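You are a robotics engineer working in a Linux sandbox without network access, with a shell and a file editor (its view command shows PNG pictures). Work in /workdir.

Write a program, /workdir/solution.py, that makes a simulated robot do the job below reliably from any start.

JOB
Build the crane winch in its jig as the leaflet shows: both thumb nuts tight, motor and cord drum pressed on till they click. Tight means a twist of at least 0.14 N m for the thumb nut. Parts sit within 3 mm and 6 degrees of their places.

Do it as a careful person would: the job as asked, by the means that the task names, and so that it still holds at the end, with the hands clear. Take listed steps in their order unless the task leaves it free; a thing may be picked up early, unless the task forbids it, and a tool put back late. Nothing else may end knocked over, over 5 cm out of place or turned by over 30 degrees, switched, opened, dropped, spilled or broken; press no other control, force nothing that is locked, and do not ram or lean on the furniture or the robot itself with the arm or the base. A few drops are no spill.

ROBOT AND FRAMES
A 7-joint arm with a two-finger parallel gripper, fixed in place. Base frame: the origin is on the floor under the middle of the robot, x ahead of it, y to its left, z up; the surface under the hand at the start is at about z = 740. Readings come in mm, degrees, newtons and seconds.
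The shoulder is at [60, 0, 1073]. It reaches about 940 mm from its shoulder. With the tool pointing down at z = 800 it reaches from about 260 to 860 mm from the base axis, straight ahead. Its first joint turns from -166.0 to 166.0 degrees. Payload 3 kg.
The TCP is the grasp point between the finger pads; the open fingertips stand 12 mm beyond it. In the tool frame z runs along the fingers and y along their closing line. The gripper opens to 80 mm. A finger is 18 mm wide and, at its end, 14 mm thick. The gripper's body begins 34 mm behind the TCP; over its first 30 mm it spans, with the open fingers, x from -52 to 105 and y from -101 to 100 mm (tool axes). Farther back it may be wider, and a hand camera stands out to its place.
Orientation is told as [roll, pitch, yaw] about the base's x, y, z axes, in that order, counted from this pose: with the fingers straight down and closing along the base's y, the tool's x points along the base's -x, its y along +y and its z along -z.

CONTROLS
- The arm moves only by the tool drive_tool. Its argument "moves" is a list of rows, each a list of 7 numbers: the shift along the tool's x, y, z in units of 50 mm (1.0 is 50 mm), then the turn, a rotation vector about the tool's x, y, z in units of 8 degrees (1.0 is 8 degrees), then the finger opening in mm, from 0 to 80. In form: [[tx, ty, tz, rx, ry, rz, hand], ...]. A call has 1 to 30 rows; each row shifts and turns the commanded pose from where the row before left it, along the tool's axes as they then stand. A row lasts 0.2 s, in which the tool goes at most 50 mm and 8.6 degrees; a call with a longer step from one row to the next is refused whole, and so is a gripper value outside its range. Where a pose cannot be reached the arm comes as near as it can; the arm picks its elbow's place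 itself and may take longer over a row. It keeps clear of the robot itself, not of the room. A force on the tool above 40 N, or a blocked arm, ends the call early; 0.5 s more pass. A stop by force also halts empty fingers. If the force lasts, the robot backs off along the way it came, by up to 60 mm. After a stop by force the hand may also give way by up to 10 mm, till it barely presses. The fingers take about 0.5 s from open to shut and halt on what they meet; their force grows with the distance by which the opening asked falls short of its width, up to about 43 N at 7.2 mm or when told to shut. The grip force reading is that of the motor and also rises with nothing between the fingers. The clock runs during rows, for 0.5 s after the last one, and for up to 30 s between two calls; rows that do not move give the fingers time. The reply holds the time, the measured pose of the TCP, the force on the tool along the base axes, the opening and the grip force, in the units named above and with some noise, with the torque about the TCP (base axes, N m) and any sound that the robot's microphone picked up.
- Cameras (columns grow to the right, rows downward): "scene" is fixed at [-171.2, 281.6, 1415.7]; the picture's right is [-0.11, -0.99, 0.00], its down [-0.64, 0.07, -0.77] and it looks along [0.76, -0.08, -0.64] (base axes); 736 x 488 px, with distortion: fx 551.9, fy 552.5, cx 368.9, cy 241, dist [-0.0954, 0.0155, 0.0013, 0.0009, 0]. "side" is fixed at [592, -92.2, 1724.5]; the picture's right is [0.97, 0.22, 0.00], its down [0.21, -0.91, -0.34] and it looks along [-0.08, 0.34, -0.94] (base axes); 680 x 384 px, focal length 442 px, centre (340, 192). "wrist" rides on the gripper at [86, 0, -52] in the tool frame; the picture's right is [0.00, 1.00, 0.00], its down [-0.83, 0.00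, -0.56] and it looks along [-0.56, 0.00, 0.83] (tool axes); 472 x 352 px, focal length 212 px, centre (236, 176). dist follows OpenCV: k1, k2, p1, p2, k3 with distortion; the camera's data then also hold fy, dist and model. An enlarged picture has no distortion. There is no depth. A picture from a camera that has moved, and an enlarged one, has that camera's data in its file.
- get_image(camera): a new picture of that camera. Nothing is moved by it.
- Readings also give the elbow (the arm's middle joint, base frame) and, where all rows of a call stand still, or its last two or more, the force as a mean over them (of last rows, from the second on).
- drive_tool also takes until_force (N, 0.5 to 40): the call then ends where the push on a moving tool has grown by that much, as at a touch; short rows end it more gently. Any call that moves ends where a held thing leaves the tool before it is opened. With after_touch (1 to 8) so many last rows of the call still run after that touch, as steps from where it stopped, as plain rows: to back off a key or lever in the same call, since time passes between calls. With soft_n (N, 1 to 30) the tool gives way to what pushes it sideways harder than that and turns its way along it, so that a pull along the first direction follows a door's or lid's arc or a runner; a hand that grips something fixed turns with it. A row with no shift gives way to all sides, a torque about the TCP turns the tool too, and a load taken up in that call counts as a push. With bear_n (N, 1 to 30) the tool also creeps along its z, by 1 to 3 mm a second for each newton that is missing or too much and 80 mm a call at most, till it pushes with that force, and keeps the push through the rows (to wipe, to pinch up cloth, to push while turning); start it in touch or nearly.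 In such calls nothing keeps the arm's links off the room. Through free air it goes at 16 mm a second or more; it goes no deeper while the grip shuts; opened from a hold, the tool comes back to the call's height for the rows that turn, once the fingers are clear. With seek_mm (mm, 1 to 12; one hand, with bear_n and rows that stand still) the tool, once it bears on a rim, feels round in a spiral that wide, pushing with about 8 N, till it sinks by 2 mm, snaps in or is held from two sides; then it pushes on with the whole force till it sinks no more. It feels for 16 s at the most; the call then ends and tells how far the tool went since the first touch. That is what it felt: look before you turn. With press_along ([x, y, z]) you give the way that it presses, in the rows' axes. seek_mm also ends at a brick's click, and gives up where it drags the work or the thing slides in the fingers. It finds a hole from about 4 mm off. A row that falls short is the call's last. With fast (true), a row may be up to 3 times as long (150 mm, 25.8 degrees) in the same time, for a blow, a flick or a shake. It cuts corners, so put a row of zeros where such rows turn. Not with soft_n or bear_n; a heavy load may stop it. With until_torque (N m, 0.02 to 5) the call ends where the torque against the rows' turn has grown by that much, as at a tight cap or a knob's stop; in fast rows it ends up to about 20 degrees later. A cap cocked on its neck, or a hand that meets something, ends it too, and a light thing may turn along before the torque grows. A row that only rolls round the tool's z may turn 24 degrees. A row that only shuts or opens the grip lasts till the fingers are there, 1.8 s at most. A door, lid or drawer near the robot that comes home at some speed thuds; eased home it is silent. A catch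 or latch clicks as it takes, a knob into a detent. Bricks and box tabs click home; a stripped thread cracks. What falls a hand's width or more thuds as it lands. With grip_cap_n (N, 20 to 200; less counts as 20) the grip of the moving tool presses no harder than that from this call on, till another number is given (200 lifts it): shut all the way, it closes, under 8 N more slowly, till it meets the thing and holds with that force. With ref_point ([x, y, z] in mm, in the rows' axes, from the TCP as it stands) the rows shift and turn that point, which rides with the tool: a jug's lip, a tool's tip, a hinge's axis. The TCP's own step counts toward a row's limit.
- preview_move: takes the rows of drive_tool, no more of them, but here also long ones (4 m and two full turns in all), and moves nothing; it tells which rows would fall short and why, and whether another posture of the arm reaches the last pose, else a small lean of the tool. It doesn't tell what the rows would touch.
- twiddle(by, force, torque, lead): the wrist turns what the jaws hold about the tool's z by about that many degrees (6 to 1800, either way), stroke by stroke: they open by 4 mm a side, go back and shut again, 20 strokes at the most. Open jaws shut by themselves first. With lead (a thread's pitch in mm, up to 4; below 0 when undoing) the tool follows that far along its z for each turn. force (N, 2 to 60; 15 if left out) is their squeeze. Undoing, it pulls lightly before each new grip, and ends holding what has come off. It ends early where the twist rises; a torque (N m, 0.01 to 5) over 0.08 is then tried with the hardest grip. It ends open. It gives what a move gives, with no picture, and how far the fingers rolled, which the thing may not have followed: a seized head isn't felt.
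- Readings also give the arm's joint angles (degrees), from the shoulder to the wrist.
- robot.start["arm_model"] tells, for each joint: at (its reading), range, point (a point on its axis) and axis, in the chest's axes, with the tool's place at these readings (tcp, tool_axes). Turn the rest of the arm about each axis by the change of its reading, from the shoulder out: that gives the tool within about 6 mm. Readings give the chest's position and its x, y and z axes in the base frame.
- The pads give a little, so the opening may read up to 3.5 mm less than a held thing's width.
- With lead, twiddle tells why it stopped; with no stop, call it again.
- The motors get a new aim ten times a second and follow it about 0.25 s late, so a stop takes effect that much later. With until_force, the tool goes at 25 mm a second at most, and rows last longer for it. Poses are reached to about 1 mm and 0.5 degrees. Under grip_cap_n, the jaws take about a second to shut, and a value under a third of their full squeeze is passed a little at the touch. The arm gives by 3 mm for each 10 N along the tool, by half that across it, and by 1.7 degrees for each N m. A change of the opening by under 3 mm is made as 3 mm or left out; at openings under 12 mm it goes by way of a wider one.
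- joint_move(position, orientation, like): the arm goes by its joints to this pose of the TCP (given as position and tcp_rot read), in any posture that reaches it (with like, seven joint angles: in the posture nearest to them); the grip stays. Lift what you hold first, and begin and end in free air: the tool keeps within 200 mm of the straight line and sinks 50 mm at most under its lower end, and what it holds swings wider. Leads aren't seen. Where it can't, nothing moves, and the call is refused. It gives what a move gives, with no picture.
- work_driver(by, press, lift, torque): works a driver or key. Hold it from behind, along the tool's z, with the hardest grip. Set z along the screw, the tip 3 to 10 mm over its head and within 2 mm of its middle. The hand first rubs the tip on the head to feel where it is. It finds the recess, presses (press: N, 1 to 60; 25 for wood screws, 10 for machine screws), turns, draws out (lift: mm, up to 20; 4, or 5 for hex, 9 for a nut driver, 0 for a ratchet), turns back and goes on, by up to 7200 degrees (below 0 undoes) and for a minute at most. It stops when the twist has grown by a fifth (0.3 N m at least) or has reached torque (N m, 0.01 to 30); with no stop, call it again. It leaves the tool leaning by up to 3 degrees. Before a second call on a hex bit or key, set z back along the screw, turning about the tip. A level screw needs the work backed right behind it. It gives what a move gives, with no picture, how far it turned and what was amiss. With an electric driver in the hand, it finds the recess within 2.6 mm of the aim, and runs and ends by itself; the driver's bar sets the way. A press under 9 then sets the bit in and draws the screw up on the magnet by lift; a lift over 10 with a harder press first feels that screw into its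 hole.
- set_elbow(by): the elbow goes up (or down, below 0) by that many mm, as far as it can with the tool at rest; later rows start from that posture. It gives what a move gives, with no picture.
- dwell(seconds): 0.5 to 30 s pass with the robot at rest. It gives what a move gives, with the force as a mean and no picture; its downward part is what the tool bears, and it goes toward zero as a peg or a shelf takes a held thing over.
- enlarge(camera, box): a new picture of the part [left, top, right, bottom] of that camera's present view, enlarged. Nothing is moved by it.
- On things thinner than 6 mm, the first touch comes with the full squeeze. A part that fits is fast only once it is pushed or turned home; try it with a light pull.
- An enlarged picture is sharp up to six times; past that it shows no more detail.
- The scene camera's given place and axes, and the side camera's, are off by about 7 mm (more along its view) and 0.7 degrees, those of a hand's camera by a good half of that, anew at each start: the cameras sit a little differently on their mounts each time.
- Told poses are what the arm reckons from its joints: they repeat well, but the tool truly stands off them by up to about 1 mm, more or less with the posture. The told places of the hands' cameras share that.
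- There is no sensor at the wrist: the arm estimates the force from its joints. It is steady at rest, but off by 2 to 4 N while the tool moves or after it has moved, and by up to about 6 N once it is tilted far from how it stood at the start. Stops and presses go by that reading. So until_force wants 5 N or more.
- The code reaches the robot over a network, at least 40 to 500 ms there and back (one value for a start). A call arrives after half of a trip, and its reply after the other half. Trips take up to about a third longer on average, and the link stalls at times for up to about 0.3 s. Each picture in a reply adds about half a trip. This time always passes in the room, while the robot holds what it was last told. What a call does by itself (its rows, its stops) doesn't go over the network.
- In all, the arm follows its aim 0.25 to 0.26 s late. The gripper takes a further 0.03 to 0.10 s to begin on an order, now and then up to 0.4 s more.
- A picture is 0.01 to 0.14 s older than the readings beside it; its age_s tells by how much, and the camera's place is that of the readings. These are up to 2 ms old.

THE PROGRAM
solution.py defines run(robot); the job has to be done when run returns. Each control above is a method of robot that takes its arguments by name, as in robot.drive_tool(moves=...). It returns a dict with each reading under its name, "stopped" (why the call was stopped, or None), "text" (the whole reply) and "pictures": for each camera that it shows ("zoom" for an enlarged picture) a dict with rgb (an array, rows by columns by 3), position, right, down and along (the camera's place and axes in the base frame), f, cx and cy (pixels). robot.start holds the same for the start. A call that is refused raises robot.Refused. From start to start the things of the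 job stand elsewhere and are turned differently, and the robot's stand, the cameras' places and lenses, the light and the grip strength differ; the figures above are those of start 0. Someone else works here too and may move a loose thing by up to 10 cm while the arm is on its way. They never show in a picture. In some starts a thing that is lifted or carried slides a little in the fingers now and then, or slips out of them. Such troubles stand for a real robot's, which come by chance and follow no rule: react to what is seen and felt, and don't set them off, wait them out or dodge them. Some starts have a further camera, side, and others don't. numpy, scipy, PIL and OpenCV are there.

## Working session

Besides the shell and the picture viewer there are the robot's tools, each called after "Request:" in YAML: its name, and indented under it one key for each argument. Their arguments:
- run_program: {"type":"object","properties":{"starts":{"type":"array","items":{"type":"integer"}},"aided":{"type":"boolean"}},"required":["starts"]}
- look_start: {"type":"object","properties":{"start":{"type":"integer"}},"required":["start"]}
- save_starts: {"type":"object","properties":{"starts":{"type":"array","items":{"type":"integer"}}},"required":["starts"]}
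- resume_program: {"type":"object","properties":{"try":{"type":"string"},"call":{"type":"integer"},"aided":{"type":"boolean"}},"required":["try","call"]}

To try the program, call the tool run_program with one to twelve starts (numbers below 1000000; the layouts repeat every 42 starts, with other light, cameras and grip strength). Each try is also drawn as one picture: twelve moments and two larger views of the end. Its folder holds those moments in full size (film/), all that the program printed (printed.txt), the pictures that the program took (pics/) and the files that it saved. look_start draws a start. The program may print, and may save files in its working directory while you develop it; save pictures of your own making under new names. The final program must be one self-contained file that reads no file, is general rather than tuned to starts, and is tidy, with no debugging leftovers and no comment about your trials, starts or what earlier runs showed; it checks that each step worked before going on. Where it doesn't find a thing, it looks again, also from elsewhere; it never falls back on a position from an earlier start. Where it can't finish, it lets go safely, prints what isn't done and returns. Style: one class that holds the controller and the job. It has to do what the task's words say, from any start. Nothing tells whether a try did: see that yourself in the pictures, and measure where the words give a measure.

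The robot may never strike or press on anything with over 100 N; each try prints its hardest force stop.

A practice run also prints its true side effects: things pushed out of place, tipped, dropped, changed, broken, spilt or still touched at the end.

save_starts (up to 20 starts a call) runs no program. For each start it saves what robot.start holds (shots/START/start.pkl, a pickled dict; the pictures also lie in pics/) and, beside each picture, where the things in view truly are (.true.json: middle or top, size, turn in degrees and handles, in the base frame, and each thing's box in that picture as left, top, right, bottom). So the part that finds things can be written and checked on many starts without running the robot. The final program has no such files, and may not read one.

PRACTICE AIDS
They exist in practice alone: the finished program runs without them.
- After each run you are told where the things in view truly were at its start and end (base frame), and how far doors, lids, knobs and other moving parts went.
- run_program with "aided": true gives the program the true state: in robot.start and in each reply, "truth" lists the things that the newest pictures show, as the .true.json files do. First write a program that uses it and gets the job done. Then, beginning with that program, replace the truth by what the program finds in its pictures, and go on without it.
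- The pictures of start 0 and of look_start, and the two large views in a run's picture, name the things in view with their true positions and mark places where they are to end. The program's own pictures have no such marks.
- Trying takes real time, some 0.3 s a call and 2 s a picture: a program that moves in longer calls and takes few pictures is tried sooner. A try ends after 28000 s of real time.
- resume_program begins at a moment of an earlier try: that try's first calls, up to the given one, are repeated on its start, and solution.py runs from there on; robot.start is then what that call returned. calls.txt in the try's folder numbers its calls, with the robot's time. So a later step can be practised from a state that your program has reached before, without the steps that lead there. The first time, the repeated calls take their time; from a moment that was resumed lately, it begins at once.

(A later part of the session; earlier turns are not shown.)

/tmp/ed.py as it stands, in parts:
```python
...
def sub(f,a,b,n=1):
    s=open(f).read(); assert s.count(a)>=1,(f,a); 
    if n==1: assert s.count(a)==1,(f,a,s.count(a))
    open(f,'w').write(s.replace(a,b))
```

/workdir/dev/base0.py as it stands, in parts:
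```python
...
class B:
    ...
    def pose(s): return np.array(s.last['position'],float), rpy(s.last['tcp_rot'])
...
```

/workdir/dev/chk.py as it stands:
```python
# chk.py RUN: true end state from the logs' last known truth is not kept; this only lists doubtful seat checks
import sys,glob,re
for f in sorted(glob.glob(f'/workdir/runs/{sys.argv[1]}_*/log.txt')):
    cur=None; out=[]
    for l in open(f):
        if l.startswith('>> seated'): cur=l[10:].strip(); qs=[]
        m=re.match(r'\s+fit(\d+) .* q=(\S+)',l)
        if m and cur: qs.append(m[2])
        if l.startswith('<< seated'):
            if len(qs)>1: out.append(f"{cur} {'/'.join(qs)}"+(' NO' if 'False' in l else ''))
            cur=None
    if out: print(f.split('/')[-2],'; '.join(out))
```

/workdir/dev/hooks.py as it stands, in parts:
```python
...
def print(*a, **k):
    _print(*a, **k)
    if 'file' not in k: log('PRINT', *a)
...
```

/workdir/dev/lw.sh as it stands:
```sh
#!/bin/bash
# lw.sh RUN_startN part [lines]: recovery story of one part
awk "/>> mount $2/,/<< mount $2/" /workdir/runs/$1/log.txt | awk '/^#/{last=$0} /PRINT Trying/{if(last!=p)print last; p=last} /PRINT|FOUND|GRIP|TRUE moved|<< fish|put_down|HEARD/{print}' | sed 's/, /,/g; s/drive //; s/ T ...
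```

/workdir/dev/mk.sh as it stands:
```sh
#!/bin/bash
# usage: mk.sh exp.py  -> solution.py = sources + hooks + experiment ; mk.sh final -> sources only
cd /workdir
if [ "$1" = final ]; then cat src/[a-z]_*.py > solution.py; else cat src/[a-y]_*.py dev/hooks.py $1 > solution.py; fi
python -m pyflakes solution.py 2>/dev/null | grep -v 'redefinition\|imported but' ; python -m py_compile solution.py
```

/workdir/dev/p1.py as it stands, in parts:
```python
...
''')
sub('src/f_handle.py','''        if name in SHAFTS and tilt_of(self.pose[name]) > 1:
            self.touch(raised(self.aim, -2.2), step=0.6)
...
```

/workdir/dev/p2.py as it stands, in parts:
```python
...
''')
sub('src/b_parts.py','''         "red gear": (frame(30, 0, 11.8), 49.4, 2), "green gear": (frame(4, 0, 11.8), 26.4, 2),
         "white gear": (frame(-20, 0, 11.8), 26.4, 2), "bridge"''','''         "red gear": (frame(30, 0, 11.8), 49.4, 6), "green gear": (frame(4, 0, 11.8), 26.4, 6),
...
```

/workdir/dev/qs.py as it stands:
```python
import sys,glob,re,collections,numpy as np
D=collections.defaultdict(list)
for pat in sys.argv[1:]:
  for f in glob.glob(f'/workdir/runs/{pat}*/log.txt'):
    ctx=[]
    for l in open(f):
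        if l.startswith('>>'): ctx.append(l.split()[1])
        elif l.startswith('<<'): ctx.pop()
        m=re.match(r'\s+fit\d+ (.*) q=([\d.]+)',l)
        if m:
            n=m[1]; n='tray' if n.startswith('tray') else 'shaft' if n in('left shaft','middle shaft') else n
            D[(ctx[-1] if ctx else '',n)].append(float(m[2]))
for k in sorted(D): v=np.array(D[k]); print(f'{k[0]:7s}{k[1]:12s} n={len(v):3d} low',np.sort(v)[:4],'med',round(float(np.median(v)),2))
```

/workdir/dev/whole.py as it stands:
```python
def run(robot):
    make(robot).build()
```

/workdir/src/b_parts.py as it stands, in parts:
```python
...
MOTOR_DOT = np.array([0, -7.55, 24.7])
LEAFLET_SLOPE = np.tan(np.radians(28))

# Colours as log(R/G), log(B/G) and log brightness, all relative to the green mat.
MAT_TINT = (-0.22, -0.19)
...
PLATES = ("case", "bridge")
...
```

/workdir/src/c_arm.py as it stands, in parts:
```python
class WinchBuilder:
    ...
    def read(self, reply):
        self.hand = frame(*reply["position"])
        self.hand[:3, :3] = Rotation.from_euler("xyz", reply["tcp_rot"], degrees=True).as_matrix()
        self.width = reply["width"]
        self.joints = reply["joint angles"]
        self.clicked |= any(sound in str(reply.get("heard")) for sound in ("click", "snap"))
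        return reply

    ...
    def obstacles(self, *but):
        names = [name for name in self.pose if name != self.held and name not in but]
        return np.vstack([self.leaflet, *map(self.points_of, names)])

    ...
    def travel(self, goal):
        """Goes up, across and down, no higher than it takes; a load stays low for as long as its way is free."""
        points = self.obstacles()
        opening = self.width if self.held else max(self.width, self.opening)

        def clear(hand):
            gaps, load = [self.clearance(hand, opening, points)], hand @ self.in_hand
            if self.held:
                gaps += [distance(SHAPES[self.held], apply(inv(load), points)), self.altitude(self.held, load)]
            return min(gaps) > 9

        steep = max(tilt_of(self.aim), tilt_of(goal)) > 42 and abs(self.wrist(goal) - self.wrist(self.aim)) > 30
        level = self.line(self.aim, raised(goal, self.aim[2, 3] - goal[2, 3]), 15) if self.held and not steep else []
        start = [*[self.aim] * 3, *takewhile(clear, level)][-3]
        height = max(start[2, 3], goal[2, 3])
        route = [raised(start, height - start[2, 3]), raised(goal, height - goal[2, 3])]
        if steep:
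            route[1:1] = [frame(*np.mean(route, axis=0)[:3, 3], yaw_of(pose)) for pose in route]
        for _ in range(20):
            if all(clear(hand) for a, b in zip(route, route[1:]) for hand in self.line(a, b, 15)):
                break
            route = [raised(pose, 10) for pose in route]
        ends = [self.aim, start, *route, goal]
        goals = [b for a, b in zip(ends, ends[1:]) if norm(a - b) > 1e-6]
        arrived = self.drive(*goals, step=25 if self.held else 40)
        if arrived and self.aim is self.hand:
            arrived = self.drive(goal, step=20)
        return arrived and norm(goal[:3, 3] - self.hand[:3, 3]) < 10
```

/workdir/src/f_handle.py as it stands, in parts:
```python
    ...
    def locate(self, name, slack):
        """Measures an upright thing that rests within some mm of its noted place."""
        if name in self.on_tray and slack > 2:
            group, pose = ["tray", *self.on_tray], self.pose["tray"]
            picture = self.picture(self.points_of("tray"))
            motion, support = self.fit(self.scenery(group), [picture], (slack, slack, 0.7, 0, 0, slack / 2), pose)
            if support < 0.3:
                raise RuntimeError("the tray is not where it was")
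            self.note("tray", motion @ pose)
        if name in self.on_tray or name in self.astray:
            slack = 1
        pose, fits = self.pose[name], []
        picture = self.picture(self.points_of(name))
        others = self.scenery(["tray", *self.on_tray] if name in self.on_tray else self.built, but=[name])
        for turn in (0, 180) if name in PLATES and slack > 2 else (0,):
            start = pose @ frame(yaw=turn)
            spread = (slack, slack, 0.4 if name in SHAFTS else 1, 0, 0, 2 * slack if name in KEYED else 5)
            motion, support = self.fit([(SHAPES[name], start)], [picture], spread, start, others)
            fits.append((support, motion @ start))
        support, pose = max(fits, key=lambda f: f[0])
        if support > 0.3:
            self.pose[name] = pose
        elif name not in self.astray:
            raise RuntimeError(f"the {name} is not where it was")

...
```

```bash
cd /workdir; python dev/qs.py 040 042; cat dev/t4.py; ls runs/042_start186 | grep -v '^f[0-9]' | head -80
```

```text
comb   bridge       n=  2 low [0.43 0.75] med 0.59
comb   case         n=  8 low [0.4  0.47 0.5  0.53] med 0.55
comb   drum         n=  4 low [0.76 0.76 0.77 0.79] med 0.77
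comb   green gear   n=  4 low [0.15 0.18 0.43 0.55] med 0.3
comb   long shaft   n=  3 low [0.29 0.31 0.34] med 0.31
comb   red gear     n= 14 low [0.37 0.38 0.46 0.49] med 0.53
comb   right nut    n=  4 low [0.33 0.38 0.51 0.82] med 0.45
comb   shaft        n=  7 low [0.16 0.25 0.25 0.26] med 0.26
insert bridge       n=144 low [0.38 0.49 0.53 0.55] med 0.7
insert case         n=526 low [0. 0. 0. 0.] med 0.77
insert case+bridge  n=245 low [0.48 0.51 0.53 0.54] med 0.68
insert drum         n=152 low [0.14 0.15 0.19 0.2 ] med 0.59
insert green gear   n=145 low [0.1  0.22 0.39 0.4 ] med 0.71
insert jig          n= 63 low [0.56 0.63 0.65 0.66] med 0.85
insert left nut     n=247 low [0.49 0.52 0.54 0.54] med 0.76
insert long shaft   n=149 low [0.13 0.13 0.23 0.24] med 0.81
insert motor        n=161 low [0.44 0.45 0.45 0.45] med 0.67
insert red gear     n=169 low [0.19 0.24 0.35 0.36] med 0.7
insert shaft        n=219 low [0.11 0.24 0.25 0.37] med 0.78
insert spacer       n=163 low [0.15 0.18 0.26 0.26] med 0.56
insert white gear   n=145 low [0.09 0.14 0.16 0.32] med 0.73
pick   bridge       n=106 low [0.04 0.09 0.34 0.34] med 0.74
pick   case         n= 80 low [0.37 0.43 0.61 0.62] med 0.79
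pick   drum         n= 50 low [0.48 0.54 0.55 0.56] med 0.61
pick   green gear   n= 48 low [0.66 0.71 0.76 0.76] med 0.86
pick   left nut     n=105 low [0.   0.02 0.06 0.07] med 0.88
pick   long shaft   n= 48 low [0.53 0.54 0.55 0.57] med 0.71
pick   motor        n= 51 low [0.45 0.49 0.52 0.52] med 0.61
pick   red gear     n= 53 low [0.82 0.83 0.83 0.84] med 0.88
pick   shaft        n=101 low [0.53 0.56 0.58 0.59] med 0.74
pick   spacer       n= 49 low [0.42 0.53 0.56 0.58] med 0.73
pick   tray         n=175 low [0.45 0.49 0.5  0.5 ] med 0.73
pick   white gear   n= 48 low [0.74 0.76 0.77 0.77] med 0.85
seated bridge       n= 48 low [0.63 0.63 0.65 0.66] med 0.77
seated case         n= 49 low [0.64 0.64 0.7  0.71] med 0.8
seated drum         n= 51 low [0.42 0.43 0.55 0.56] med 0.65
seated green gear   n= 24 low [0.72 0.75 0.76 0.79] med 0.82
seated left nut     n= 96 low [0.63 0.63 0.69 0.7 ] med 0.88
seated long shaft   n= 49 low [0.26 0.45 0.6  0.62] med 0.81
seated motor        n= 48 low [0.57 0.6  0.62 0.62] med 0.73
seated red gear     n= 28 low [0.15 0.17 0.18 0.19] med 0.81
seated shaft        n=101 low [0.43 0.5  0.54 0.55] med 0.73
seated spacer       n= 25 low [0.53 0.57 0.57 0.58] med 0.66
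seated white gear   n= 24 low [0.88 0.9  0.9  0.9 ] med 0.91
survey jig          n=144 low [0.64 0.65 0.66 0.71] med 0.85
exec(open('dev/t1.py').read().split("if __name__")[0])
for n in (52,54):
    w,name,pics,args,out=LR('042_start186',n); t=time.time()
    s,p=w.recognise(name,pics,*args)[0]; print(n,round(out[0][0],2),'->',round(s,2),apply(inv(w.floor)@p,MIDDLES[name]).round(1),round(time.time()-t))
# gaps to the leaflet along the carries, from the logs
import re
res=[]
for d in sorted(glob.glob('runs/04[02]_*')):
    w=LS(d[5:],'survey'); L=open(d+'/log.txt').read().split('\n'); g={}
    for i,l in enumerate(L):
        if l.startswith('>> insert') and l[10:] not in g:
            name=l[10:]; ms=[re.match(r'#\d+ .* p (\[.*?\]) (\[.*?\])',x) for x in L[i+1:i+3]]
            if not all(ms): continue
            a,b=[w.floor@frame(*eval(m[1]),eval(m[2])[2])@lean(eval(m[2])[1]) for m in ms]
            path=w.line(a,raised(b,a[2,3]-b[2,3]),15); ih=frame(-GRIPS[name][0].x,0,-GRIPS[name][0].z-12)
            g[name]=min(min(distance(SHAPES[name],apply(inv(h@ih),w.leaflet)),distance(PALM,apply(inv(h),w.leaflet))) for h in path)
    res.append(f"{d[14:]}:"+','.join(f'{k[:4]}{v:.0f}' for k,v in g.items() if v<30))
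print(' '.join(res))
calls.txt
film
film.png
log.txt
o002.pkl
o004.pkl
o006.pkl
o022.pkl
o024.pkl
o026.pkl
o028.pkl
o517.pkl
pics
printed.txt
r050.jpg
r050.pkl
r052.jpg
r052.pkl
r054.jpg
r054.pkl
r056.jpg
r056.pkl
r058.jpg
r058.pkl
r060.jpg
r060.pkl
r062.jpg
r062.pkl
r064.jpg
r064.pkl
r066.jpg
r066.pkl
r068.jpg
r068.pkl
r070.jpg
r070.pkl
r072.jpg
r072.pkl
r074.jpg
r074.pkl
r076.jpg
r076.pkl
r078.jpg
r078.pkl
r080.jpg
r080.pkl
r082.jpg
r082.pkl
r084.jpg
r084.pkl
r087.jpg
r087.pkl
r089.jpg
r089.pkl
r091.jpg
r091.pkl
r093.jpg
r093.pkl
r095.jpg
r095.pkl
r097.jpg
r097.pkl
r099.jpg
r099.pkl
r101.jpg
r101.pkl
r103.jpg
r103.pkl
r105.jpg
r105.pkl
r107.jpg
r107.pkl
r109.jpg
r109.pkl
r111.jpg
r111.pkl
r113.jpg
r113.pkl
r115.jpg
r115.pkl
```

```bash
cd /workdir; cp -r src src_ctx11; cat > dev/p13.py <<'EOF'
exec(open('dev/ed.py').read())
sub('c_arm.py','''        points = self.obstacles()
        opening = self.width if self.held else max(self.width, self.opening)
''','''        points = np.vstack([self.obstacles(), self.leaflet - LEAFLET_BERTH * self.floor[:3, 1]])
        opening = self.width if self.held else max(self.width, self.opening)
''')
sub('b_parts.py','''LEAFLET_SLOPE = np.tan(np.radians(28))
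''','''LEAFLET_SLOPE = np.tan(np.radians(28))
LEAFLET_BERTH = 14
''')
sub('f_handle.py','''        if support > 0.3:
            self.pose[name] = pose
        elif name not in self.astray:
''','''        stray_plate = name in PLATES and name in self.astray
        if support > (0.48 if stray_plate else 0.3):
            self.pose[name] = pose
        elif stray_plate or name not in self.astray:
''')
EOF
cat dev/ed.py; python dev/p13.py; diff -r src src_ctx11; dev/mk.sh dev/whole.py
```

```text
import re
def sub(f,a,b,n=1):
    s=open(f).read(); assert s.count(a)>=1,(f,a); 
    if n==1: assert s.count(a)==1,(f,a,s.count(a))
    open(f,'w').write(s.replace(a,b))Traceback (most recent call last):
  File "/workdir/dev/p13.py", line 2, in <module>
    sub('c_arm.py','''        points = self.obstacles()
    ~~~^^^^^^^^^^^^^^^^^^^^^^^^^^^^^^^^^^^^^^^^^^^^^^^^
            opening = self.width if self.held else max(self.width, self.opening)
            ^^^^^^^^^^^^^^^^^^^^^^^^^^^^^^^^^^^^^^^^^^^^^^^^^^^^^^^^^^^^^^^^^^^^
    ''','''        points = np.vstack([self.obstacles(), self.leaflet - LEAFLET_BERTH * self.floor[:3, 1]])
    ^^^^^^^^^^^^^^^^^^^^^^^^^^^^^^^^^^^^^^^^^^^^^^^^^^^^^^^^^^^^^^^^^^^^^^^^^^^^^^^^^^^^^^^^^^^^^^^^^^^^^^^
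            opening = self.width if self.held else max(self.width, self.opening)
            ^^^^^^^^^^^^^^^^^^^^^^^^^^^^^^^^^^^^^^^^^^^^^^^^^^^^^^^^^^^^^^^^^^^^
    ''')
    ^^^^
  File "<string>", line 3, in sub
FileNotFoundError: [Errno 2] No such file or directory: 'c_arm.py'
```

```bash
cd /workdir; sed -i "s/^sub('/sub('src\//" dev/p13.py; python dev/p13.py; diff -r src src_ctx11; dev/mk.sh dev/whole.py
```

```text
diff -r src/b_parts.py src_ctx11/b_parts.py
54d53
< LEAFLET_BERTH = 14
diff -r src/c_arm.py src_ctx11/c_arm.py
160c160
<         points = np.vstack([self.obstacles(), self.leaflet - LEAFLET_BERTH * self.floor[:3, 1]])
---
>         points = self.obstacles()
diff -r src/f_handle.py src_ctx11/f_handle.py
151,152c151
<         stray_plate = name in PLATES and name in self.astray
<         if support > (0.48 if stray_plate else 0.3):
---
>         if support > 0.3:
154c153
<         elif stray_plate or name not in self.astray:
---
>         elif name not in self.astray:
```

Request:
run_program:
  starts: [186,169,174,176,177,178,179,180,181,182,184,210]
  aided: true

```text
start 186: the program ran to its end; ended at 779 s after 398 calls; force stops 0; side effects: none; picture: runs/043_start186/film.png
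truly, at the start (base frame, mm): winch case middle [482.0, 508.0, 763.0], turned -57.0 degrees; long shaft middle [800.0, 100.0, 775.0], turned 134.0 degrees; red gear middle [817.0, 12.0, 756.0], turned 134.0 degrees; green gear middle [862.0, -35.0, 756.0], turned 134.0 degrees; white gear middle [772.0, 58.0, 756.0], turned 134.0 degrees; bridge plate middle [366.0, 353.0, 746.0], turned 160.0 degrees; spacer middle [577.0, 314.0, 744.0], turned 5.0 degrees; thumb nut middle [770.0, 205.0, 747.0], turned -89.0 degrees; thumb nut middle [475.0, 94.0, 747.0], turned -71.0 degrees; winch motor middle [898.0, -4.0, 766.0], turned -46.0 degrees; cord drum middle [612.0, -1.0, 752.0], turned 91.0 degrees
truly, at the end (base frame, mm): winch case middle [666.0, 206.0, 773.0], turned -45.0 degrees; short shaft middle [673.0, 200.0, 770.0], turned 146.0 degrees; red gear middle [691.0, 182.0, 772.0], turned -179.0 degrees; green gear middle [673.0, 200.0, 772.0], turned 118.0 degrees; white gear middle [656.0, 217.0, 772.0], turned 150.0 degrees; bridge plate middle [670.0, 203.0, 789.0], turned -45.0 degrees; thumb nut middle [717.0, 156.0, 793.0], turned -162.0 degrees; thumb nut middle [623.0, 250.0, 793.0], turned -101.0 degrees; winch motor middle [642.0, 232.0, 796.0], turned -45.0 degrees; cord drum middle [692.0, 182.0, 807.0], turned 76.0 degrees; leaflet middle [846.0, 374.0, 873.0], turned -42.0 degrees; gear stand middle [834.0, 27.0, 749.0], turned -45.0 degrees
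Trying again: the drum slipped out of the fingers.
The winch is built.

start 169: the program ran to its end; ended at 763 s after 402 calls; force stops 0; side effects: none; picture: runs/043_start169/film.png
truly, at the start (base frame, mm): winch case middle [623.0, 72.0, 763.0], turned 4.0 degrees; long shaft middle [516.0, -389.0, 775.0], turned 82.0 degrees; red gear middle [456.0, -456.0, 756.0], turned 82.0 degrees; green gear middle [446.0, -520.0, 756.0], turned 82.0 degrees; white gear middle [465.0, -392.0, 756.0], turned 82.0 degrees; bridge plate middle [445.0, 153.0, 746.0], turned -105.0 degrees; spacer middle [290.0, 12.0, 744.0], turned 18.0 degrees; thumb nut middle [519.0, -46.0, 747.0], turned -49.0 degrees; thumb nut middle [310.0, -136.0, 747.0], turned -34.0 degrees; winch motor middle [492.0, -530.0, 766.0], turned -98.0 degrees; cord drum middle [330.0, -399.0, 752.0], turned -61.0 degrees; gear stand middle [475.0, -459.0, 749.0], turned -98.0 degrees
truly, at the end (base frame, mm): winch case middle [517.0, -175.0, 773.0], turned -90.0 degrees; short shaft middle [518.0, -184.0, 770.0], turned 103.0 degrees; short shaft middle [517.0, -160.0, 770.0], turned -169.0 degrees; red gear middle [517.0, -210.0, 772.0], turned 75.0 degrees; green gear middle [518.0, -184.0, 772.0], turned 135.0 degrees; white gear middle [517.0, -160.0, 772.0], turned 105.0 degrees; bridge plate middle [517.0, -181.0, 789.0], turned -90.0 degrees; spacer middle [518.0, -211.0, 790.0], turned -26.0 degrees; thumb nut middle [517.0, -247.0, 793.0], turned -106.0 degrees; thumb nut middle [517.0, -113.0, 793.0], turned -65.0 degrees; winch motor middle [517.0, -140.0, 796.0], turned -90.0 degrees; cord drum middle [517.0, -211.0, 807.0], turned 14.0 degrees;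 leaflet middle [719.0, -289.0, 873.0], turned -93.0 degrees; gear stand middle [475.0, -460.0, 749.0], turned -98.0 degrees
The winch is built.

start 174: the program ran to its end; ended at 821 s after 374 calls; force stops 0; side effects: none; picture: runs/043_start174/film.png
truly, at the start (base frame, mm): winch case middle [484.0, 501.0, 763.0], turned -86.0 degrees; long shaft middle [788.0, 165.0, 775.0], turned 140.0 degrees; red gear middle [814.0, 79.0, 756.0], turned 140.0 degrees; green gear middle [864.0, 37.0, 756.0], turned 140.0 degrees; white gear middle [764.0, 120.0, 756.0], turned 140.0 degrees; bridge plate middle [384.0, 237.0, 746.0], turned 110.0 degrees; spacer middle [556.0, 195.0, 744.0], turned 146.0 degrees; thumb nut middle [477.0, 117.0, 747.0], turned 95.0 degrees; thumb nut middle [746.0, 34.0, 747.0], turned 11.0 degrees; winch motor middle [897.0, 72.0, 766.0], turned -40.0 degrees; cord drum middle [646.0, 337.0, 752.0], turned 37.0 degrees
truly, at the end (base frame, mm): winch case middle [631.0, 242.0, 773.0], turned -45.0 degrees; short shaft middle [637.0, 236.0, 770.0], turned 168.0 degrees; red gear middle [655.0, 217.0, 772.0], turned 164.0 degrees; green gear middle [637.0, 235.0, 772.0], turned 120.0 degrees; white gear middle [620.0, 252.0, 772.0], turned 150.0 degrees; bridge plate middle [634.0, 239.0, 789.0], turned -45.0 degrees; thumb nut middle [587.0, 286.0, 793.0], turned 65.0 degrees; thumb nut middle [682.0, 191.0, 793.0], turned -25.0 degrees; winch motor middle [606.0, 268.0, 796.0], turned -44.0 degrees; cord drum middle [655.0, 217.0, 807.0], turned 7.0 degrees; leaflet middle [849.0, 353.0, 873.0], turned -38.0 degrees; gear stand middle [827.0, 94.0, 749.0], turned -40.0 degrees
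The winch is built.

start 176: the program ran to its end; ended at 647 s after 352 calls; force stops 0; side effects: none; picture: runs/043_start176/film.png
truly, at the start (base frame, mm): winch case middle [464.0, 400.0, 763.0], turned -132.0 degrees; long shaft middle [815.0, 172.0, 775.0], turned 118.0 degrees; red gear middle [806.0, 82.0, 756.0], turned 118.0 degrees; green gear middle [837.0, 25.0, 756.0], turned 118.0 degrees; white gear middle [775.0, 139.0, 756.0], turned 118.0 degrees; bridge plate middle [316.0, 291.0, 746.0], turned -156.0 degrees; spacer middle [380.0, 221.0, 744.0], turned 80.0 degrees; thumb nut middle [592.0, 351.0, 747.0], turned -10.0 degrees; thumb nut middle [549.0, 18.0, 747.0], turned -71.0 degrees; winch motor middle [880.0, 44.0, 766.0], turned -62.0 degrees; cord drum middle [396.0, 83.0, 752.0], turned -40.0 degrees
truly, at the end (base frame, mm): winch case middle [595.0, 207.0, 773.0], turned -45.0 degrees; short shaft middle [585.0, 217.0, 770.0], turned 147.0 degrees; red gear middle [620.0, 182.0, 772.0], turned 91.0 degrees; green gear middle [602.0, 201.0, 772.0], turned 106.0 degrees; white gear middle [585.0, 218.0, 772.0], turned 90.0 degrees; bridge plate middle [599.0, 203.0, 789.0], turned -45.0 degrees; spacer middle [620.0, 182.0, 790.0], turned 65.0 degrees; thumb nut middle [551.0, 251.0, 793.0], turned -25.0 degrees; thumb nut middle [646.0, 156.0, 793.0], turned -142.0 degrees; winch motor middle [571.0, 232.0, 796.0], turned -44.0 degrees; cord drum middle [621.0, 182.0, 807.0], turned -25.0 degrees; gear stand middle [824.0, 92.0, 749.0], turned -61.0 degrees; leaflet middle [790.0, 424.0, 873.0], turned -43.0 degrees
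The winch is built.

start 177: the program ran to its end; ended at 721 s after 388 calls; force stops 0; side effects: none; picture: runs/043_start177/film.png
truly, at the start (base frame, mm): winch case middle [434.0, 432.0, 763.0], turned 93.0 degrees; long shaft middle [773.0, 137.0, 775.0], turned 107.0 degrees; red gear middle [747.0, 50.0, 756.0], turned 107.0 degrees; green gear middle [766.0, -12.0, 756.0], turned 107.0 degrees; white gear middle [728.0, 113.0, 756.0], turned 107.0 degrees; bridge plate middle [245.0, 366.0, 746.0], turned -155.0 degrees; spacer middle [601.0, 309.0, 744.0], turned 159.0 degrees; thumb nut middle [380.0, 238.0, 747.0], turned 137.0 degrees; thumb nut middle [454.0, 171.0, 747.0], turned 157.0 degrees; winch motor middle [812.0, -1.0, 766.0], turned -73.0 degrees; cord drum middle [671.0, 313.0, 752.0], turned 166.0 degrees; centre column middle [189.0, 613.0, 801.0], turned -45.0 degrees; collar middle [125.0, 556.0, 744.0], turned 135.0 degrees
truly, at the end (base frame, mm): winch case middle [560.0, 242.0, 773.0], turned -45.0 degrees; short shaft middle [567.0, 236.0, 770.0], turned 147.0 degrees; short shaft middle [550.0, 253.0, 770.0], turned -168.0 degrees; red gear middle [585.0, 217.0, 772.0], turned 151.0 degrees; green gear middle [567.0, 235.0, 772.0], turned 180.0 degrees; white gear middle [550.0, 252.0, 772.0], turned 149.0 degrees; bridge plate middle [564.0, 239.0, 789.0], turned -45.0 degrees; spacer middle [585.0, 217.0, 790.0], turned 145.0 degrees; thumb nut middle [611.0, 191.0, 793.0], turned 32.0 degrees; thumb nut middle [517.0, 286.0, 793.0], turned 91.0 degrees; winch motor middle [535.0, 267.0, 796.0], turned -45.0 degrees; cord drum middle [585.0, 217.0, 807.0], turned -165.0 degrees; gear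 stand middle [765.0, 56.0, 749.0], turned -73.0 degrees; leaflet middle [719.0, 462.0, 873.0], turned -43.0 degrees
The winch is built.

start 178: the program ran to its end; ended at 855 s after 379 calls; force stops 0; side effects: none; picture: runs/043_start178/film.png
truly, at the start (base frame, mm): winch case middle [450.0, 498.0, 763.0], turned 180.0 degrees; long shaft middle [747.0, 74.0, 775.0], turned 148.0 degrees; red gear middle [783.0, -8.0, 756.0], turned 148.0 degrees; green gear middle [838.0, -43.0, 756.0], turned 148.0 degrees; white gear middle [728.0, 26.0, 756.0], turned 148.0 degrees; bridge plate middle [333.0, 296.0, 746.0], turned -151.0 degrees; spacer middle [776.0, 241.0, 744.0], turned -52.0 degrees; thumb nut middle [742.0, 342.0, 747.0], turned 32.0 degrees; thumb nut middle [530.0, 129.0, 747.0], turned -124.0 degrees; winch motor middle [866.0, -5.0, 766.0], turned -32.0 degrees; cord drum middle [659.0, 105.0, 752.0], turned -24.0 degrees
truly, at the end (base frame, mm): winch case middle [631.0, 242.0, 773.0], turned -45.0 degrees; short shaft middle [621.0, 252.0, 770.0], turned 112.0 degrees; red gear middle [656.0, 217.0, 772.0], turned 135.0 degrees; green gear middle [637.0, 235.0, 772.0], turned 106.0 degrees; white gear middle [620.0, 252.0, 772.0], turned 166.0 degrees; bridge plate middle [635.0, 238.0, 789.0], turned -45.0 degrees; thumb nut middle [682.0, 191.0, 793.0], turned 20.0 degrees; thumb nut middle [587.0, 286.0, 793.0], turned -130.0 degrees; winch motor middle [606.0, 267.0, 796.0], turned -45.0 degrees; cord drum middle [656.0, 217.0, 807.0], turned -25.0 degrees; gear stand middle [793.0, 8.0, 749.0], turned -32.0 degrees; leaflet middle [820.0, 460.0, 873.0], turned -43.0 degrees
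The winch is built.

start 179: the program ran to its end; ended at 788 s after 392 calls; force stops 0; side effects: none; picture: runs/043_start179/film.png
truly, at the start (base frame, mm): winch case middle [538.0, 358.0, 763.0], turned -25.0 degrees; long shaft middle [796.0, 19.0, 775.0], turned 130.0 degrees; short shaft middle [825.0, -15.0, 763.0], turned 130.0 degrees; red gear middle [807.0, -70.0, 756.0], turned 130.0 degrees; green gear middle [849.0, -120.0, 756.0], turned 130.0 degrees; white gear middle [765.0, -21.0, 756.0], turned 130.0 degrees; bridge plate middle [505.0, 131.0, 746.0], turned -42.0 degrees; spacer middle [856.0, 62.0, 744.0], turned 109.0 degrees; thumb nut middle [458.0, 243.0, 747.0], turned 57.0 degrees; thumb nut middle [699.0, -96.0, 747.0], turned 61.0 degrees; winch motor middle [887.0, -92.0, 766.0], turned -50.0 degrees; cord drum middle [817.0, 165.0, 752.0], turned -120.0 degrees; centre column middle [330.0, 542.0, 801.0], turned -45.0 degrees; top knob middle [210.0, 443.0, 755.0], turned -45.0 degrees; leaflet middle [930.0, 279.0, 873.0], turned -39.0 degrees
truly, at the end (base frame, mm): winch case middle [702.0, 171.0, 773.0], turned -45.0 degrees; short shaft middle [708.0, 165.0, 770.0], turned 147.0 degrees; short shaft middle [692.0, 182.0, 770.0], turned 145.0 degrees; red gear middle [727.0, 146.0, 772.0], turned -171.0 degrees; green gear middle [708.0, 164.0, 772.0], turned 91.0 degrees; white gear middle [691.0, 182.0, 772.0], turned 152.0 degrees; bridge plate middle [705.0, 167.0, 789.0], turned -45.0 degrees; spacer middle [727.0, 146.0, 790.0], turned 5.0 degrees; thumb nut middle [658.0, 215.0, 793.0], turned 22.0 degrees; thumb nut middle [753.0, 120.0, 793.0], turned 25.0 degrees; winch motor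 middle [677.0, 196.0, 796.0], turned -46.0 degrees; cord drum middle [727.0, 146.0, 807.0], turned -90.0 degrees; gear stand middle [822.0, -58.0, 749.0], turned -49.0 degrees; leaflet middle [930.0, 279.0, 873.0], turned -39.0 degrees
Trying again: the case slipped out of the fingers.
The winch is built.

start 180: the program ran to its end; ended at 1125 s after 446 calls; force stops 0; side effects: none; picture: runs/043_start180/film.png
truly, at the start (base frame, mm): winch case middle [23.0, 687.0, 763.0], turned 4.0 degrees; long shaft middle [343.0, 653.0, 775.0], turned 168.0 degrees; red gear middle [406.0, 589.0, 756.0], turned 168.0 degrees; green gear middle [470.0, 575.0, 756.0], turned 168.0 degrees; white gear middle [343.0, 602.0, 756.0], turned 168.0 degrees; bridge plate middle [-65.0, 425.0, 746.0], turned -94.0 degrees; spacer middle [217.0, 409.0, 744.0], turned 134.0 degrees; thumb nut middle [205.0, 708.0, 747.0], turned 122.0 degrees; thumb nut middle [261.0, 545.0, 747.0], turned 23.0 degrees; winch motor middle [483.0, 620.0, 766.0], turned -12.0 degrees; cord drum middle [343.0, 499.0, 752.0], turned 155.0 degrees
truly, at the end (base frame, mm): winch case middle [125.0, 567.0, 773.0], turned 0.0 degrees; short shaft middle [110.0, 567.0, 770.0], turned 123.0 degrees; red gear middle [160.0, 567.0, 772.0], turned -135.0 degrees; green gear middle [134.0, 567.0, 772.0], turned -113.0 degrees; white gear middle [110.0, 567.0, 772.0], turned -163.0 degrees; bridge plate middle [130.0, 567.0, 789.0], turned 0.0 degrees; spacer middle [160.0, 567.0, 790.0], turned 134.0 degrees; thumb nut middle [197.0, 567.0, 793.0], turned 111.0 degrees; thumb nut middle [63.0, 567.0, 793.0], turned 20.0 degrees; winch motor middle [90.0, 567.0, 796.0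], turned 1.0 degrees; cord drum middle [160.0, 567.0, 807.0], turned 170.0 degrees; gear stand middle [410.0, 607.0, 749.0], turned -12.0 degrees; leaflet middle [95.0, 851.0, 873.0], turned -2.0 degrees
Trying again: the motor slipped out of the fingers.
Trying again: the motor slipped out of the fingers.
The winch is built.

start 181: the program ran to its end; ended at 372 s after 175 calls; force stops 0; side effects: none; picture: runs/043_start181/film.png
truly, at the start (base frame, mm): winch case middle [508.0, 353.0, 763.0], turned 96.0 degrees; long shaft middle [776.0, 20.0, 775.0], turned 147.0 degrees; short shaft middle [852.0, -29.0, 763.0], turned 147.0 degrees; red gear middle [812.0, -63.0, 756.0], turned 147.0 degrees; green gear middle [866.0, -98.0, 756.0], turned 147.0 degrees; white gear middle [757.0, -27.0, 756.0], turned 147.0 degrees; bridge plate middle [314.0, 295.0, 746.0], turned -94.0 degrees; spacer middle [715.0, 56.0, 744.0], turned 140.0 degrees; thumb nut middle [569.0, -60.0, 747.0], turned 79.0 degrees; thumb nut middle [534.0, 50.0, 747.0], turned -86.0 degrees; winch motor middle [894.0, -60.0, 766.0], turned -33.0 degrees; cord drum middle [812.0, 149.0, 752.0], turned 151.0 degrees
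truly, at the end (base frame, mm): winch case middle [631.0, 172.0, 773.0], turned -45.0 degrees; long shaft middle [655.0, 147.0, 782.0], turned 165.0 degrees; short shaft middle [637.0, 165.0, 770.0], turned -168.0 degrees; short shaft middle [620.0, 183.0, 771.0], turned 177.0 degrees; red gear middle [655.0, 147.0, 772.0], turned -150.0 degrees; green gear middle [637.0, 165.0, 772.0], turned 105.0 degrees; white gear middle [620.0, 183.0, 772.0], turned 165.0 degrees; bridge plate middle [314.0, 295.0, 746.0], turned -94.0 degrees; spacer middle [715.0, 56.0, 744.0], turned 140.0 degrees; thumb nut middle [569.0, -60.0, 747.0], turned 79.0 degrees; thumb nut middle [534.0, 50.0, 747.0], turned -86.0 degrees; winch motor middle [895.0, -62.0, 766.0], turned -33.0 degrees; cord drum middle [812.0, 149.0, 752.0], turned 151.0 degrees; leaflet middle [831.0, 369.0, 873.0], turned -44.0 degrees; gear stand middle [823.0, -49.0, 749.0], turned -33.0 degrees
Stopped: the left shaft has left its place.
Not done: left shaft, bridge, left nut, right nut, motor, spacer, drum.

start 182: the program ran to its end; ended at 864 s after 449 calls; force stops 0; side effects: none; picture: runs/043_start182/film.png
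truly, at the start (base frame, mm): winch case middle [424.0, 395.0, 763.0], turned -41.0 degrees; long shaft middle [733.0, 70.0, 775.0], turned 146.0 degrees; red gear middle [767.0, -13.0, 756.0], turned 146.0 degrees; green gear middle [821.0, -49.0, 756.0], turned 146.0 degrees; white gear middle [713.0, 23.0, 756.0], turned 146.0 degrees; bridge plate middle [365.0, 233.0, 746.0], turned -82.0 degrees; spacer middle [852.0, 201.0, 744.0], turned 72.0 degrees; thumb nut middle [495.0, 137.0, 747.0], turned -2.0 degrees; thumb nut middle [546.0, -65.0, 747.0], turned -111.0 degrees; winch motor middle [850.0, -11.0, 766.0], turned -34.0 degrees; cord drum middle [555.0, 115.0, 752.0], turned -168.0 degrees; gear stand middle [778.0, 4.0, 749.0], turned -34.0 degrees
truly, at the end (base frame, mm): winch case middle [596.0, 206.0, 773.0], turned -45.0 degrees; short shaft middle [602.0, 200.0, 770.0], turned -122.0 degrees; short shaft middle [585.0, 217.0, 770.0], turned 88.0 degrees; red gear middle [621.0, 182.0, 772.0], turned 164.0 degrees; green gear middle [602.0, 200.0, 772.0], turned -180.0 degrees; white gear middle [585.0, 217.0, 772.0], turned 165.0 degrees; bridge plate middle [600.0, 203.0, 789.0], turned -45.0 degrees; thumb nut middle [552.0, 250.0, 793.0], turned 74.0 degrees; thumb nut middle [647.0, 155.0, 793.0], turned -160.0 degrees; winch motor middle [571.0, 231.0, 796.0], turned -45.0 degrees; cord drum middle [621.0, 182.0, 807.0], turned -123.0 degrees; gear stand middle [781.0, 5.0, 749.0], turned -34.0 degrees; leaflet middle [714.0, 428.0, 873.0], turned -33.0 degrees
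Trying again: the middle shaft slipped out of the fingers.
Trying again: the middle shaft has to be gripped anew.
Trying again: the middle shaft has to be gripped anew.
Trying again: the bridge is not where it was.
The winch is built.

start 184: the program ran to its end; ended at 712 s after 371 calls; force stops 0; side effects: none; picture: runs/043_start184/film.png
truly, at the start (base frame, mm): winch case middle [521.0, 450.0, 763.0], turned -84.0 degrees; long shaft middle [761.0, 83.0, 775.0], turned 169.0 degrees; red gear middle [824.0, 20.0, 756.0], turned 169.0 degrees; green gear middle [888.0, 7.0, 756.0], turned 169.0 degrees; white gear middle [761.0, 32.0, 756.0], turned 169.0 degrees; bridge plate middle [383.0, 327.0, 746.0], turned 83.0 degrees; spacer middle [555.0, 267.0, 744.0], turned 128.0 degrees; thumb nut middle [424.0, 194.0, 747.0], turned -93.0 degrees; thumb nut middle [776.0, 272.0, 747.0], turned 93.0 degrees; winch motor middle [900.0, 52.0, 766.0], turned -11.0 degrees; cord drum middle [736.0, 372.0, 752.0], turned 61.0 degrees
truly, at the end (base frame, mm): winch case middle [666.0, 277.0, 773.0], turned -45.0 degrees; short shaft middle [672.0, 271.0, 770.0], turned -168.0 degrees; short shaft middle [655.0, 288.0, 770.0], turned -166.0 degrees; red gear middle [691.0, 253.0, 772.0], turned 149.0 degrees; green gear middle [672.0, 271.0, 772.0], turned 135.0 degrees; white gear middle [656.0, 288.0, 772.0], turned -180.0 degrees; bridge plate middle [670.0, 274.0, 789.0], turned -45.0 degrees; thumb nut middle [717.0, 227.0, 793.0], turned -153.0 degrees; thumb nut middle [622.0, 321.0, 793.0], turned 21.0 degrees; winch motor middle [641.0, 303.0, 796.0], turned -44.0 degrees; cord drum middle [691.0, 253.0, 807.0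], turned 61.0 degrees; gear stand middle [828.0, 39.0, 749.0], turned -12.0 degrees; leaflet middle [839.0, 499.0, 873.0], turned -39.0 degrees
Trying again: the right nut is not where it was.
The winch is built.

start 210: the program ran to its end; ended at 849 s after 416 calls; force stops 0; side effects: none; picture: runs/043_start210/film.png
truly, at the start (base frame, mm): winch case middle [340.0, 385.0, 763.0], turned 116.0 degrees; long shaft middle [783.0, 181.0, 775.0], turned 134.0 degrees; red gear middle [799.0, 93.0, 756.0], turned 134.0 degrees; green gear middle [844.0, 46.0, 756.0], turned 134.0 degrees; white gear middle [754.0, 140.0, 756.0], turned 134.0 degrees; bridge plate middle [484.0, 154.0, 746.0], turned -24.0 degrees; spacer middle [459.0, 289.0, 744.0], turned -106.0 degrees; thumb nut middle [523.0, 337.0, 747.0], turned -116.0 degrees; thumb nut middle [394.0, 102.0, 747.0], turned -180.0 degrees; winch motor middle [880.0, 76.0, 766.0], turned -46.0 degrees; cord drum middle [504.0, 5.0, 752.0], turned 17.0 degrees
truly, at the end (base frame, mm): winch case middle [596.0, 206.0, 773.0], turned -45.0 degrees; short shaft middle [585.0, 217.0, 770.0], turned -68.0 degrees; red gear middle [621.0, 181.0, 772.0], turned -172.0 degrees; green gear middle [602.0, 200.0, 772.0], turned 102.0 degrees; white gear middle [585.0, 216.0, 772.0], turned 148.0 degrees; bridge plate middle [600.0, 202.0, 789.0], turned -45.0 degrees; thumb nut middle [647.0, 155.0, 793.0], turned 132.0 degrees; thumb nut middle [552.0, 250.0, 793.0], turned 151.0 degrees; winch motor middle [571.0, 231.0, 796.0], turned -45.0 degrees; cord drum middle [621.0, 181.0, 807.0], turned 32.0 degrees; gear stand middle [815.0, 109.0, 749.0], turned -47.0 degrees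; leaflet middle [853.0, 338.0, 873.0], turned -44.0 degrees
Trying again: the left shaft slipped out of the fingers.
Trying again: the left shaft lies where it cannot be gripped well.
Trying again: the left shaft has to be gripped anew.
The winch is built.
```

```bash
cd /workdir; dev/lw.sh 043_start181 'left shaft' 70 | cut -c1-210; echo ...; tail -22 runs/043_start181/log.txt | cut -c1-210
```

```text
    TRUE moved short shaft [-21.6,-0.5,29.8] yaw -134.8 tilt 0
...
#163 t348 drive n8 {'until_force': 6.0} p [-20.35, 0.51, 61.9] [-0.4, 0.2, -0.4] F [-1.0, -0.2, 1.7] T -0.01 w 33.6 g 25.1 j3/7 -30.0 42.9  
#164 t351 drive n12 {'until_force': 6} p [-20.57, 0.86, 40.6] [-0.4, 0.2, -0.4] F [-0.3, 0.0, 3.7] T 0.09 w 33.6 g 24.8 j3/7 -28.1 42.0 stopped in row 11: the force on the tool changed by as much as was ask 
<< insert white gear  gap 0.1
#165 t353 drive n3  p [-20.85, 0.44, 40.4] [-0.4, 0.2, -0.4] F [-0.1, -0.8, 1.4] T 0.1 w 42.6 g 0.0 j3/7 -28.0 42.0  
#166 t355 drive n5  p [-21.06, 0.08, 85.2] [-0.4, 0.2, -0.4] F [0.7, -1.4, 0.4] T -0.07 w 42.6 g 0.0 j3/7 -31.4 44.5  
>> seated white gear
    TRUE moved white gear [-22.3, 0.2, 31.8] yaw -149.8 tilt 0
   fit95 white gear q=0.87 d [0.34, 0.33, -0.04, 0.1, -0.04, 0.08] at [-20.32, 0.74, 21.59] 30.1 tilt 0.3
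<< seated white gear True 
<< mount white gear  
=== STATE white gear after call 167
#168 t358 drive n6  p [-57.18, -4.92, 173.8] [0.0, 0.1, 5.3] F [-0.4, -0.5, 0.2] T -0.03 w 79.7 g 0.1 j3/7 -36.6 49.1  
>> seated left shaft
   fit96 left shaft q=0.53 d [0.62, 0.51, 0.22, -0.27, 0.43, 0.0] at [-21.21, 1.08, 13.25] 45.0 tilt 0.5
#171 t364 drive n16  p [-7.24, -51.71, 186.2] [0.4, 0.0, 105.3] F [-0.8, 1.4, -0.4] T -0.08 w 79.7 g 0.2 j3/7 -26.0 -52.2  
   fit97 left shaft q=0.37 d [0.79, -0.12, 0.25, -0.09, 0.23, -0.0] at [-20.65, 0.75, 13.29] 45.0 tilt 0.2
#173 t368 drive n15  p [28.29, 22.94, 185.7] [-0.3, -0.3, 205.1] F [0.9, 0.1, 1.0] T 0.0 w 79.7 g 0.0 j3/7 -10.1 -149.0  
   fit98 left shaft q=0.36 d [0.06, 0.49, -1.95, -0.37, 0.01, 0.0] at [-21.6, 0.67, 11.08] 45.0 tilt 0.4
<< seated left shaft False 
PRINT Stopped: the left shaft has left its place.
#175 t371 drive n5  p [28.01, 22.37, 230.8] [-0.3, -0.3, 205.1] F [0.6, -0.4, 1.1] T 0.1 w 79.7 g 0.0 j3/7 -10.1 -148.1  
PRINT Not done: left shaft, bridge, left nut, right nut, motor, spacer, drum.
```

```bash
cd /workdir; cat dev/lw.sh; grep -n 'left shaft\|short shaft' runs/043_start181/log.txt | cut -c1-170; python - <<'EOF'
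import cv2,numpy as np
ims=[cv2.imread(f'/workdir/runs/043_start181/f{n:03d}.jpg') for n in (96,97,98)]
print([i.shape for i in ims])
cv2.imwrite('/workdir/dev/v1.png',np.hstack(ims))
EOF
python dev/chk.py 043; python dev/chk.py 042
```

```text
#!/bin/bash
# lw.sh RUN_startN part [lines]: recovery story of one part
awk "/>> mount $2/,/<< mount $2/" /workdir/runs/$1/log.txt | awk '/^#/{last=$0} /PRINT Trying/{if(last!=p)print last; p=last} /PRINT|FOUND|GRIP|TRUE moved|<< fish|put_down|HEARD/{print}' | sed 's/, /,/g; s/drive //; s/ T [-0-9.]* w/ w/; s/ j3\/7 [-0-9.]* [-0-9.]*//; s/: the force on the tool changed.*//; s/until_force/uf/; s/stopped in row/STOP/; s/PRINT Trying again://; s/<< put_down//' | uniq | cut -c1-${4:-150} | head -${3:-40}
64:>> mount left shaft
65:>> pick left shaft
67:   fit19 tray+left shaft+middle shaft+long shaft+ q=0.69 d [-0.09, 2.36, -0.15, 0.0, -0.0, 0.08] at [283.42, -17.71, -0.15] 12.1 tilt 0.0
68:   fit20 left shaft q=0.71 d [0.3, -0.26, 0.07, 0.0, 0.0, -0.0] at [292.06, 15.06, 5.92] 12.1 tilt 0.0
71:   fit21 left shaft q=0.79 d [0.18, 0.15, 0.18, 0.0, 0.0, -0.0] at [292.2, 15.24, 6.11] 12.1 tilt 0.0
73:<< pick left shaft  
74:>> insert left shaft
79:   fit22 left shaft q=0.77 d [-0.11, -0.73, -0.02, 0.08, 0.13, -0.13] at [-20.61, -0.76, 33.29] 45.0 tilt 0.1
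80:   fit23 left shaft q=0.76 d [-0.0, -0.73, -0.05, 0.06, 0.09, -0.24] at [-20.57, -0.65, 33.26] 44.9 tilt 0.1
81:   fit24 left shaft q=0.81 d [-0.33, -0.73, 0.11, 0.09, 1.15, -0.24] at [-20.82, -1.53, 33.38] 44.9 tilt 1.1
86:   fit26 left shaft q=0.50 d [-0.1, -0.97, -0.44, -0.15, 0.09, -0.18] at [-20.24, -0.83, 23.37] 45.0 tilt 0.2
87:   fit27 left shaft q=0.50 d [-0.0, -0.97, -0.48, -0.16, 0.05, -0.31] at [-20.2, -0.72, 23.33] 44.9 tilt 0.2
88:   fit28 left shaft q=0.53 d [-1.15, -1.0, -0.05, 0.04, 0.7, -0.33] at [-20.66, -2.16, 23.73] 44.9 tilt 0.6
94:<< insert left shaft  gap -0.3
97:>> seated left shaft
98:    TRUE moved short shaft [-21.6, -0.5, 29.8] yaw -134.8 tilt 0
99:   fit30 left shaft q=0.74 d [-0.36, 0.23, 0.21, 0.17, 0.02, -0.0] at [-20.37, -0.21, 12.94] 45.0 tilt 0.1
100:<< seated left shaft True 
101:<< mount left shaft  
102:=== STATE left shaft after call 62
141:    TRUE moved short shaft [2.4, -0.4, 29.8] yaw -120.8 tilt 0
288:   fit90 left shaft q=0.78 d [-0.01, 0.03, 0.0, 0.04, -0.0, -0.0] at [-20.38, 0.27, 13.07] 0.0 tilt 0.2
309:>> seated left shaft
310:   fit96 left shaft q=0.53 d [0.62, 0.51, 0.22, -0.27, 0.43, 0.0] at [-21.21, 1.08, 13.25] 45.0 tilt 0.5
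312:   fit97 left shaft q=0.37 d [0.79, -0.12, 0.25, -0.09, 0.23, -0.0] at [-20.65, 0.75, 13.29] 45.0 tilt 0.2
314:   fit98 left shaft q=0.36 d [0.06, 0.49, -1.95, -0.37, 0.01, 0.0] at [-21.6, 0.67, 11.08] 45.0 tilt 0.4
315:<< seated left shaft False 
316:PRINT Stopped: the left shaft has left its place.
318:PRINT Not done: left shaft, bridge, left nut, right nut, motor, spacer, drum.
[(352, 472, 3), (352, 472, 3), (352, 472, 3)]
043_start177 middle shaft 0.56/0.60
043_start178 left shaft 0.56/0.56
043_start179 left shaft 0.49/0.56
043_start181 left shaft 0.53/0.37/0.36 NO
042_start169 middle shaft 0.56/0.56; drum 0.55/0.42/0.43
042_start170 left shaft 0.56/0.57; drum 0.57/0.57
042_start174 spacer 0.57/0.57
042_start183 left shaft 0.54/0.57
042_start187 middle shaft 0.56/0.43/0.65
```

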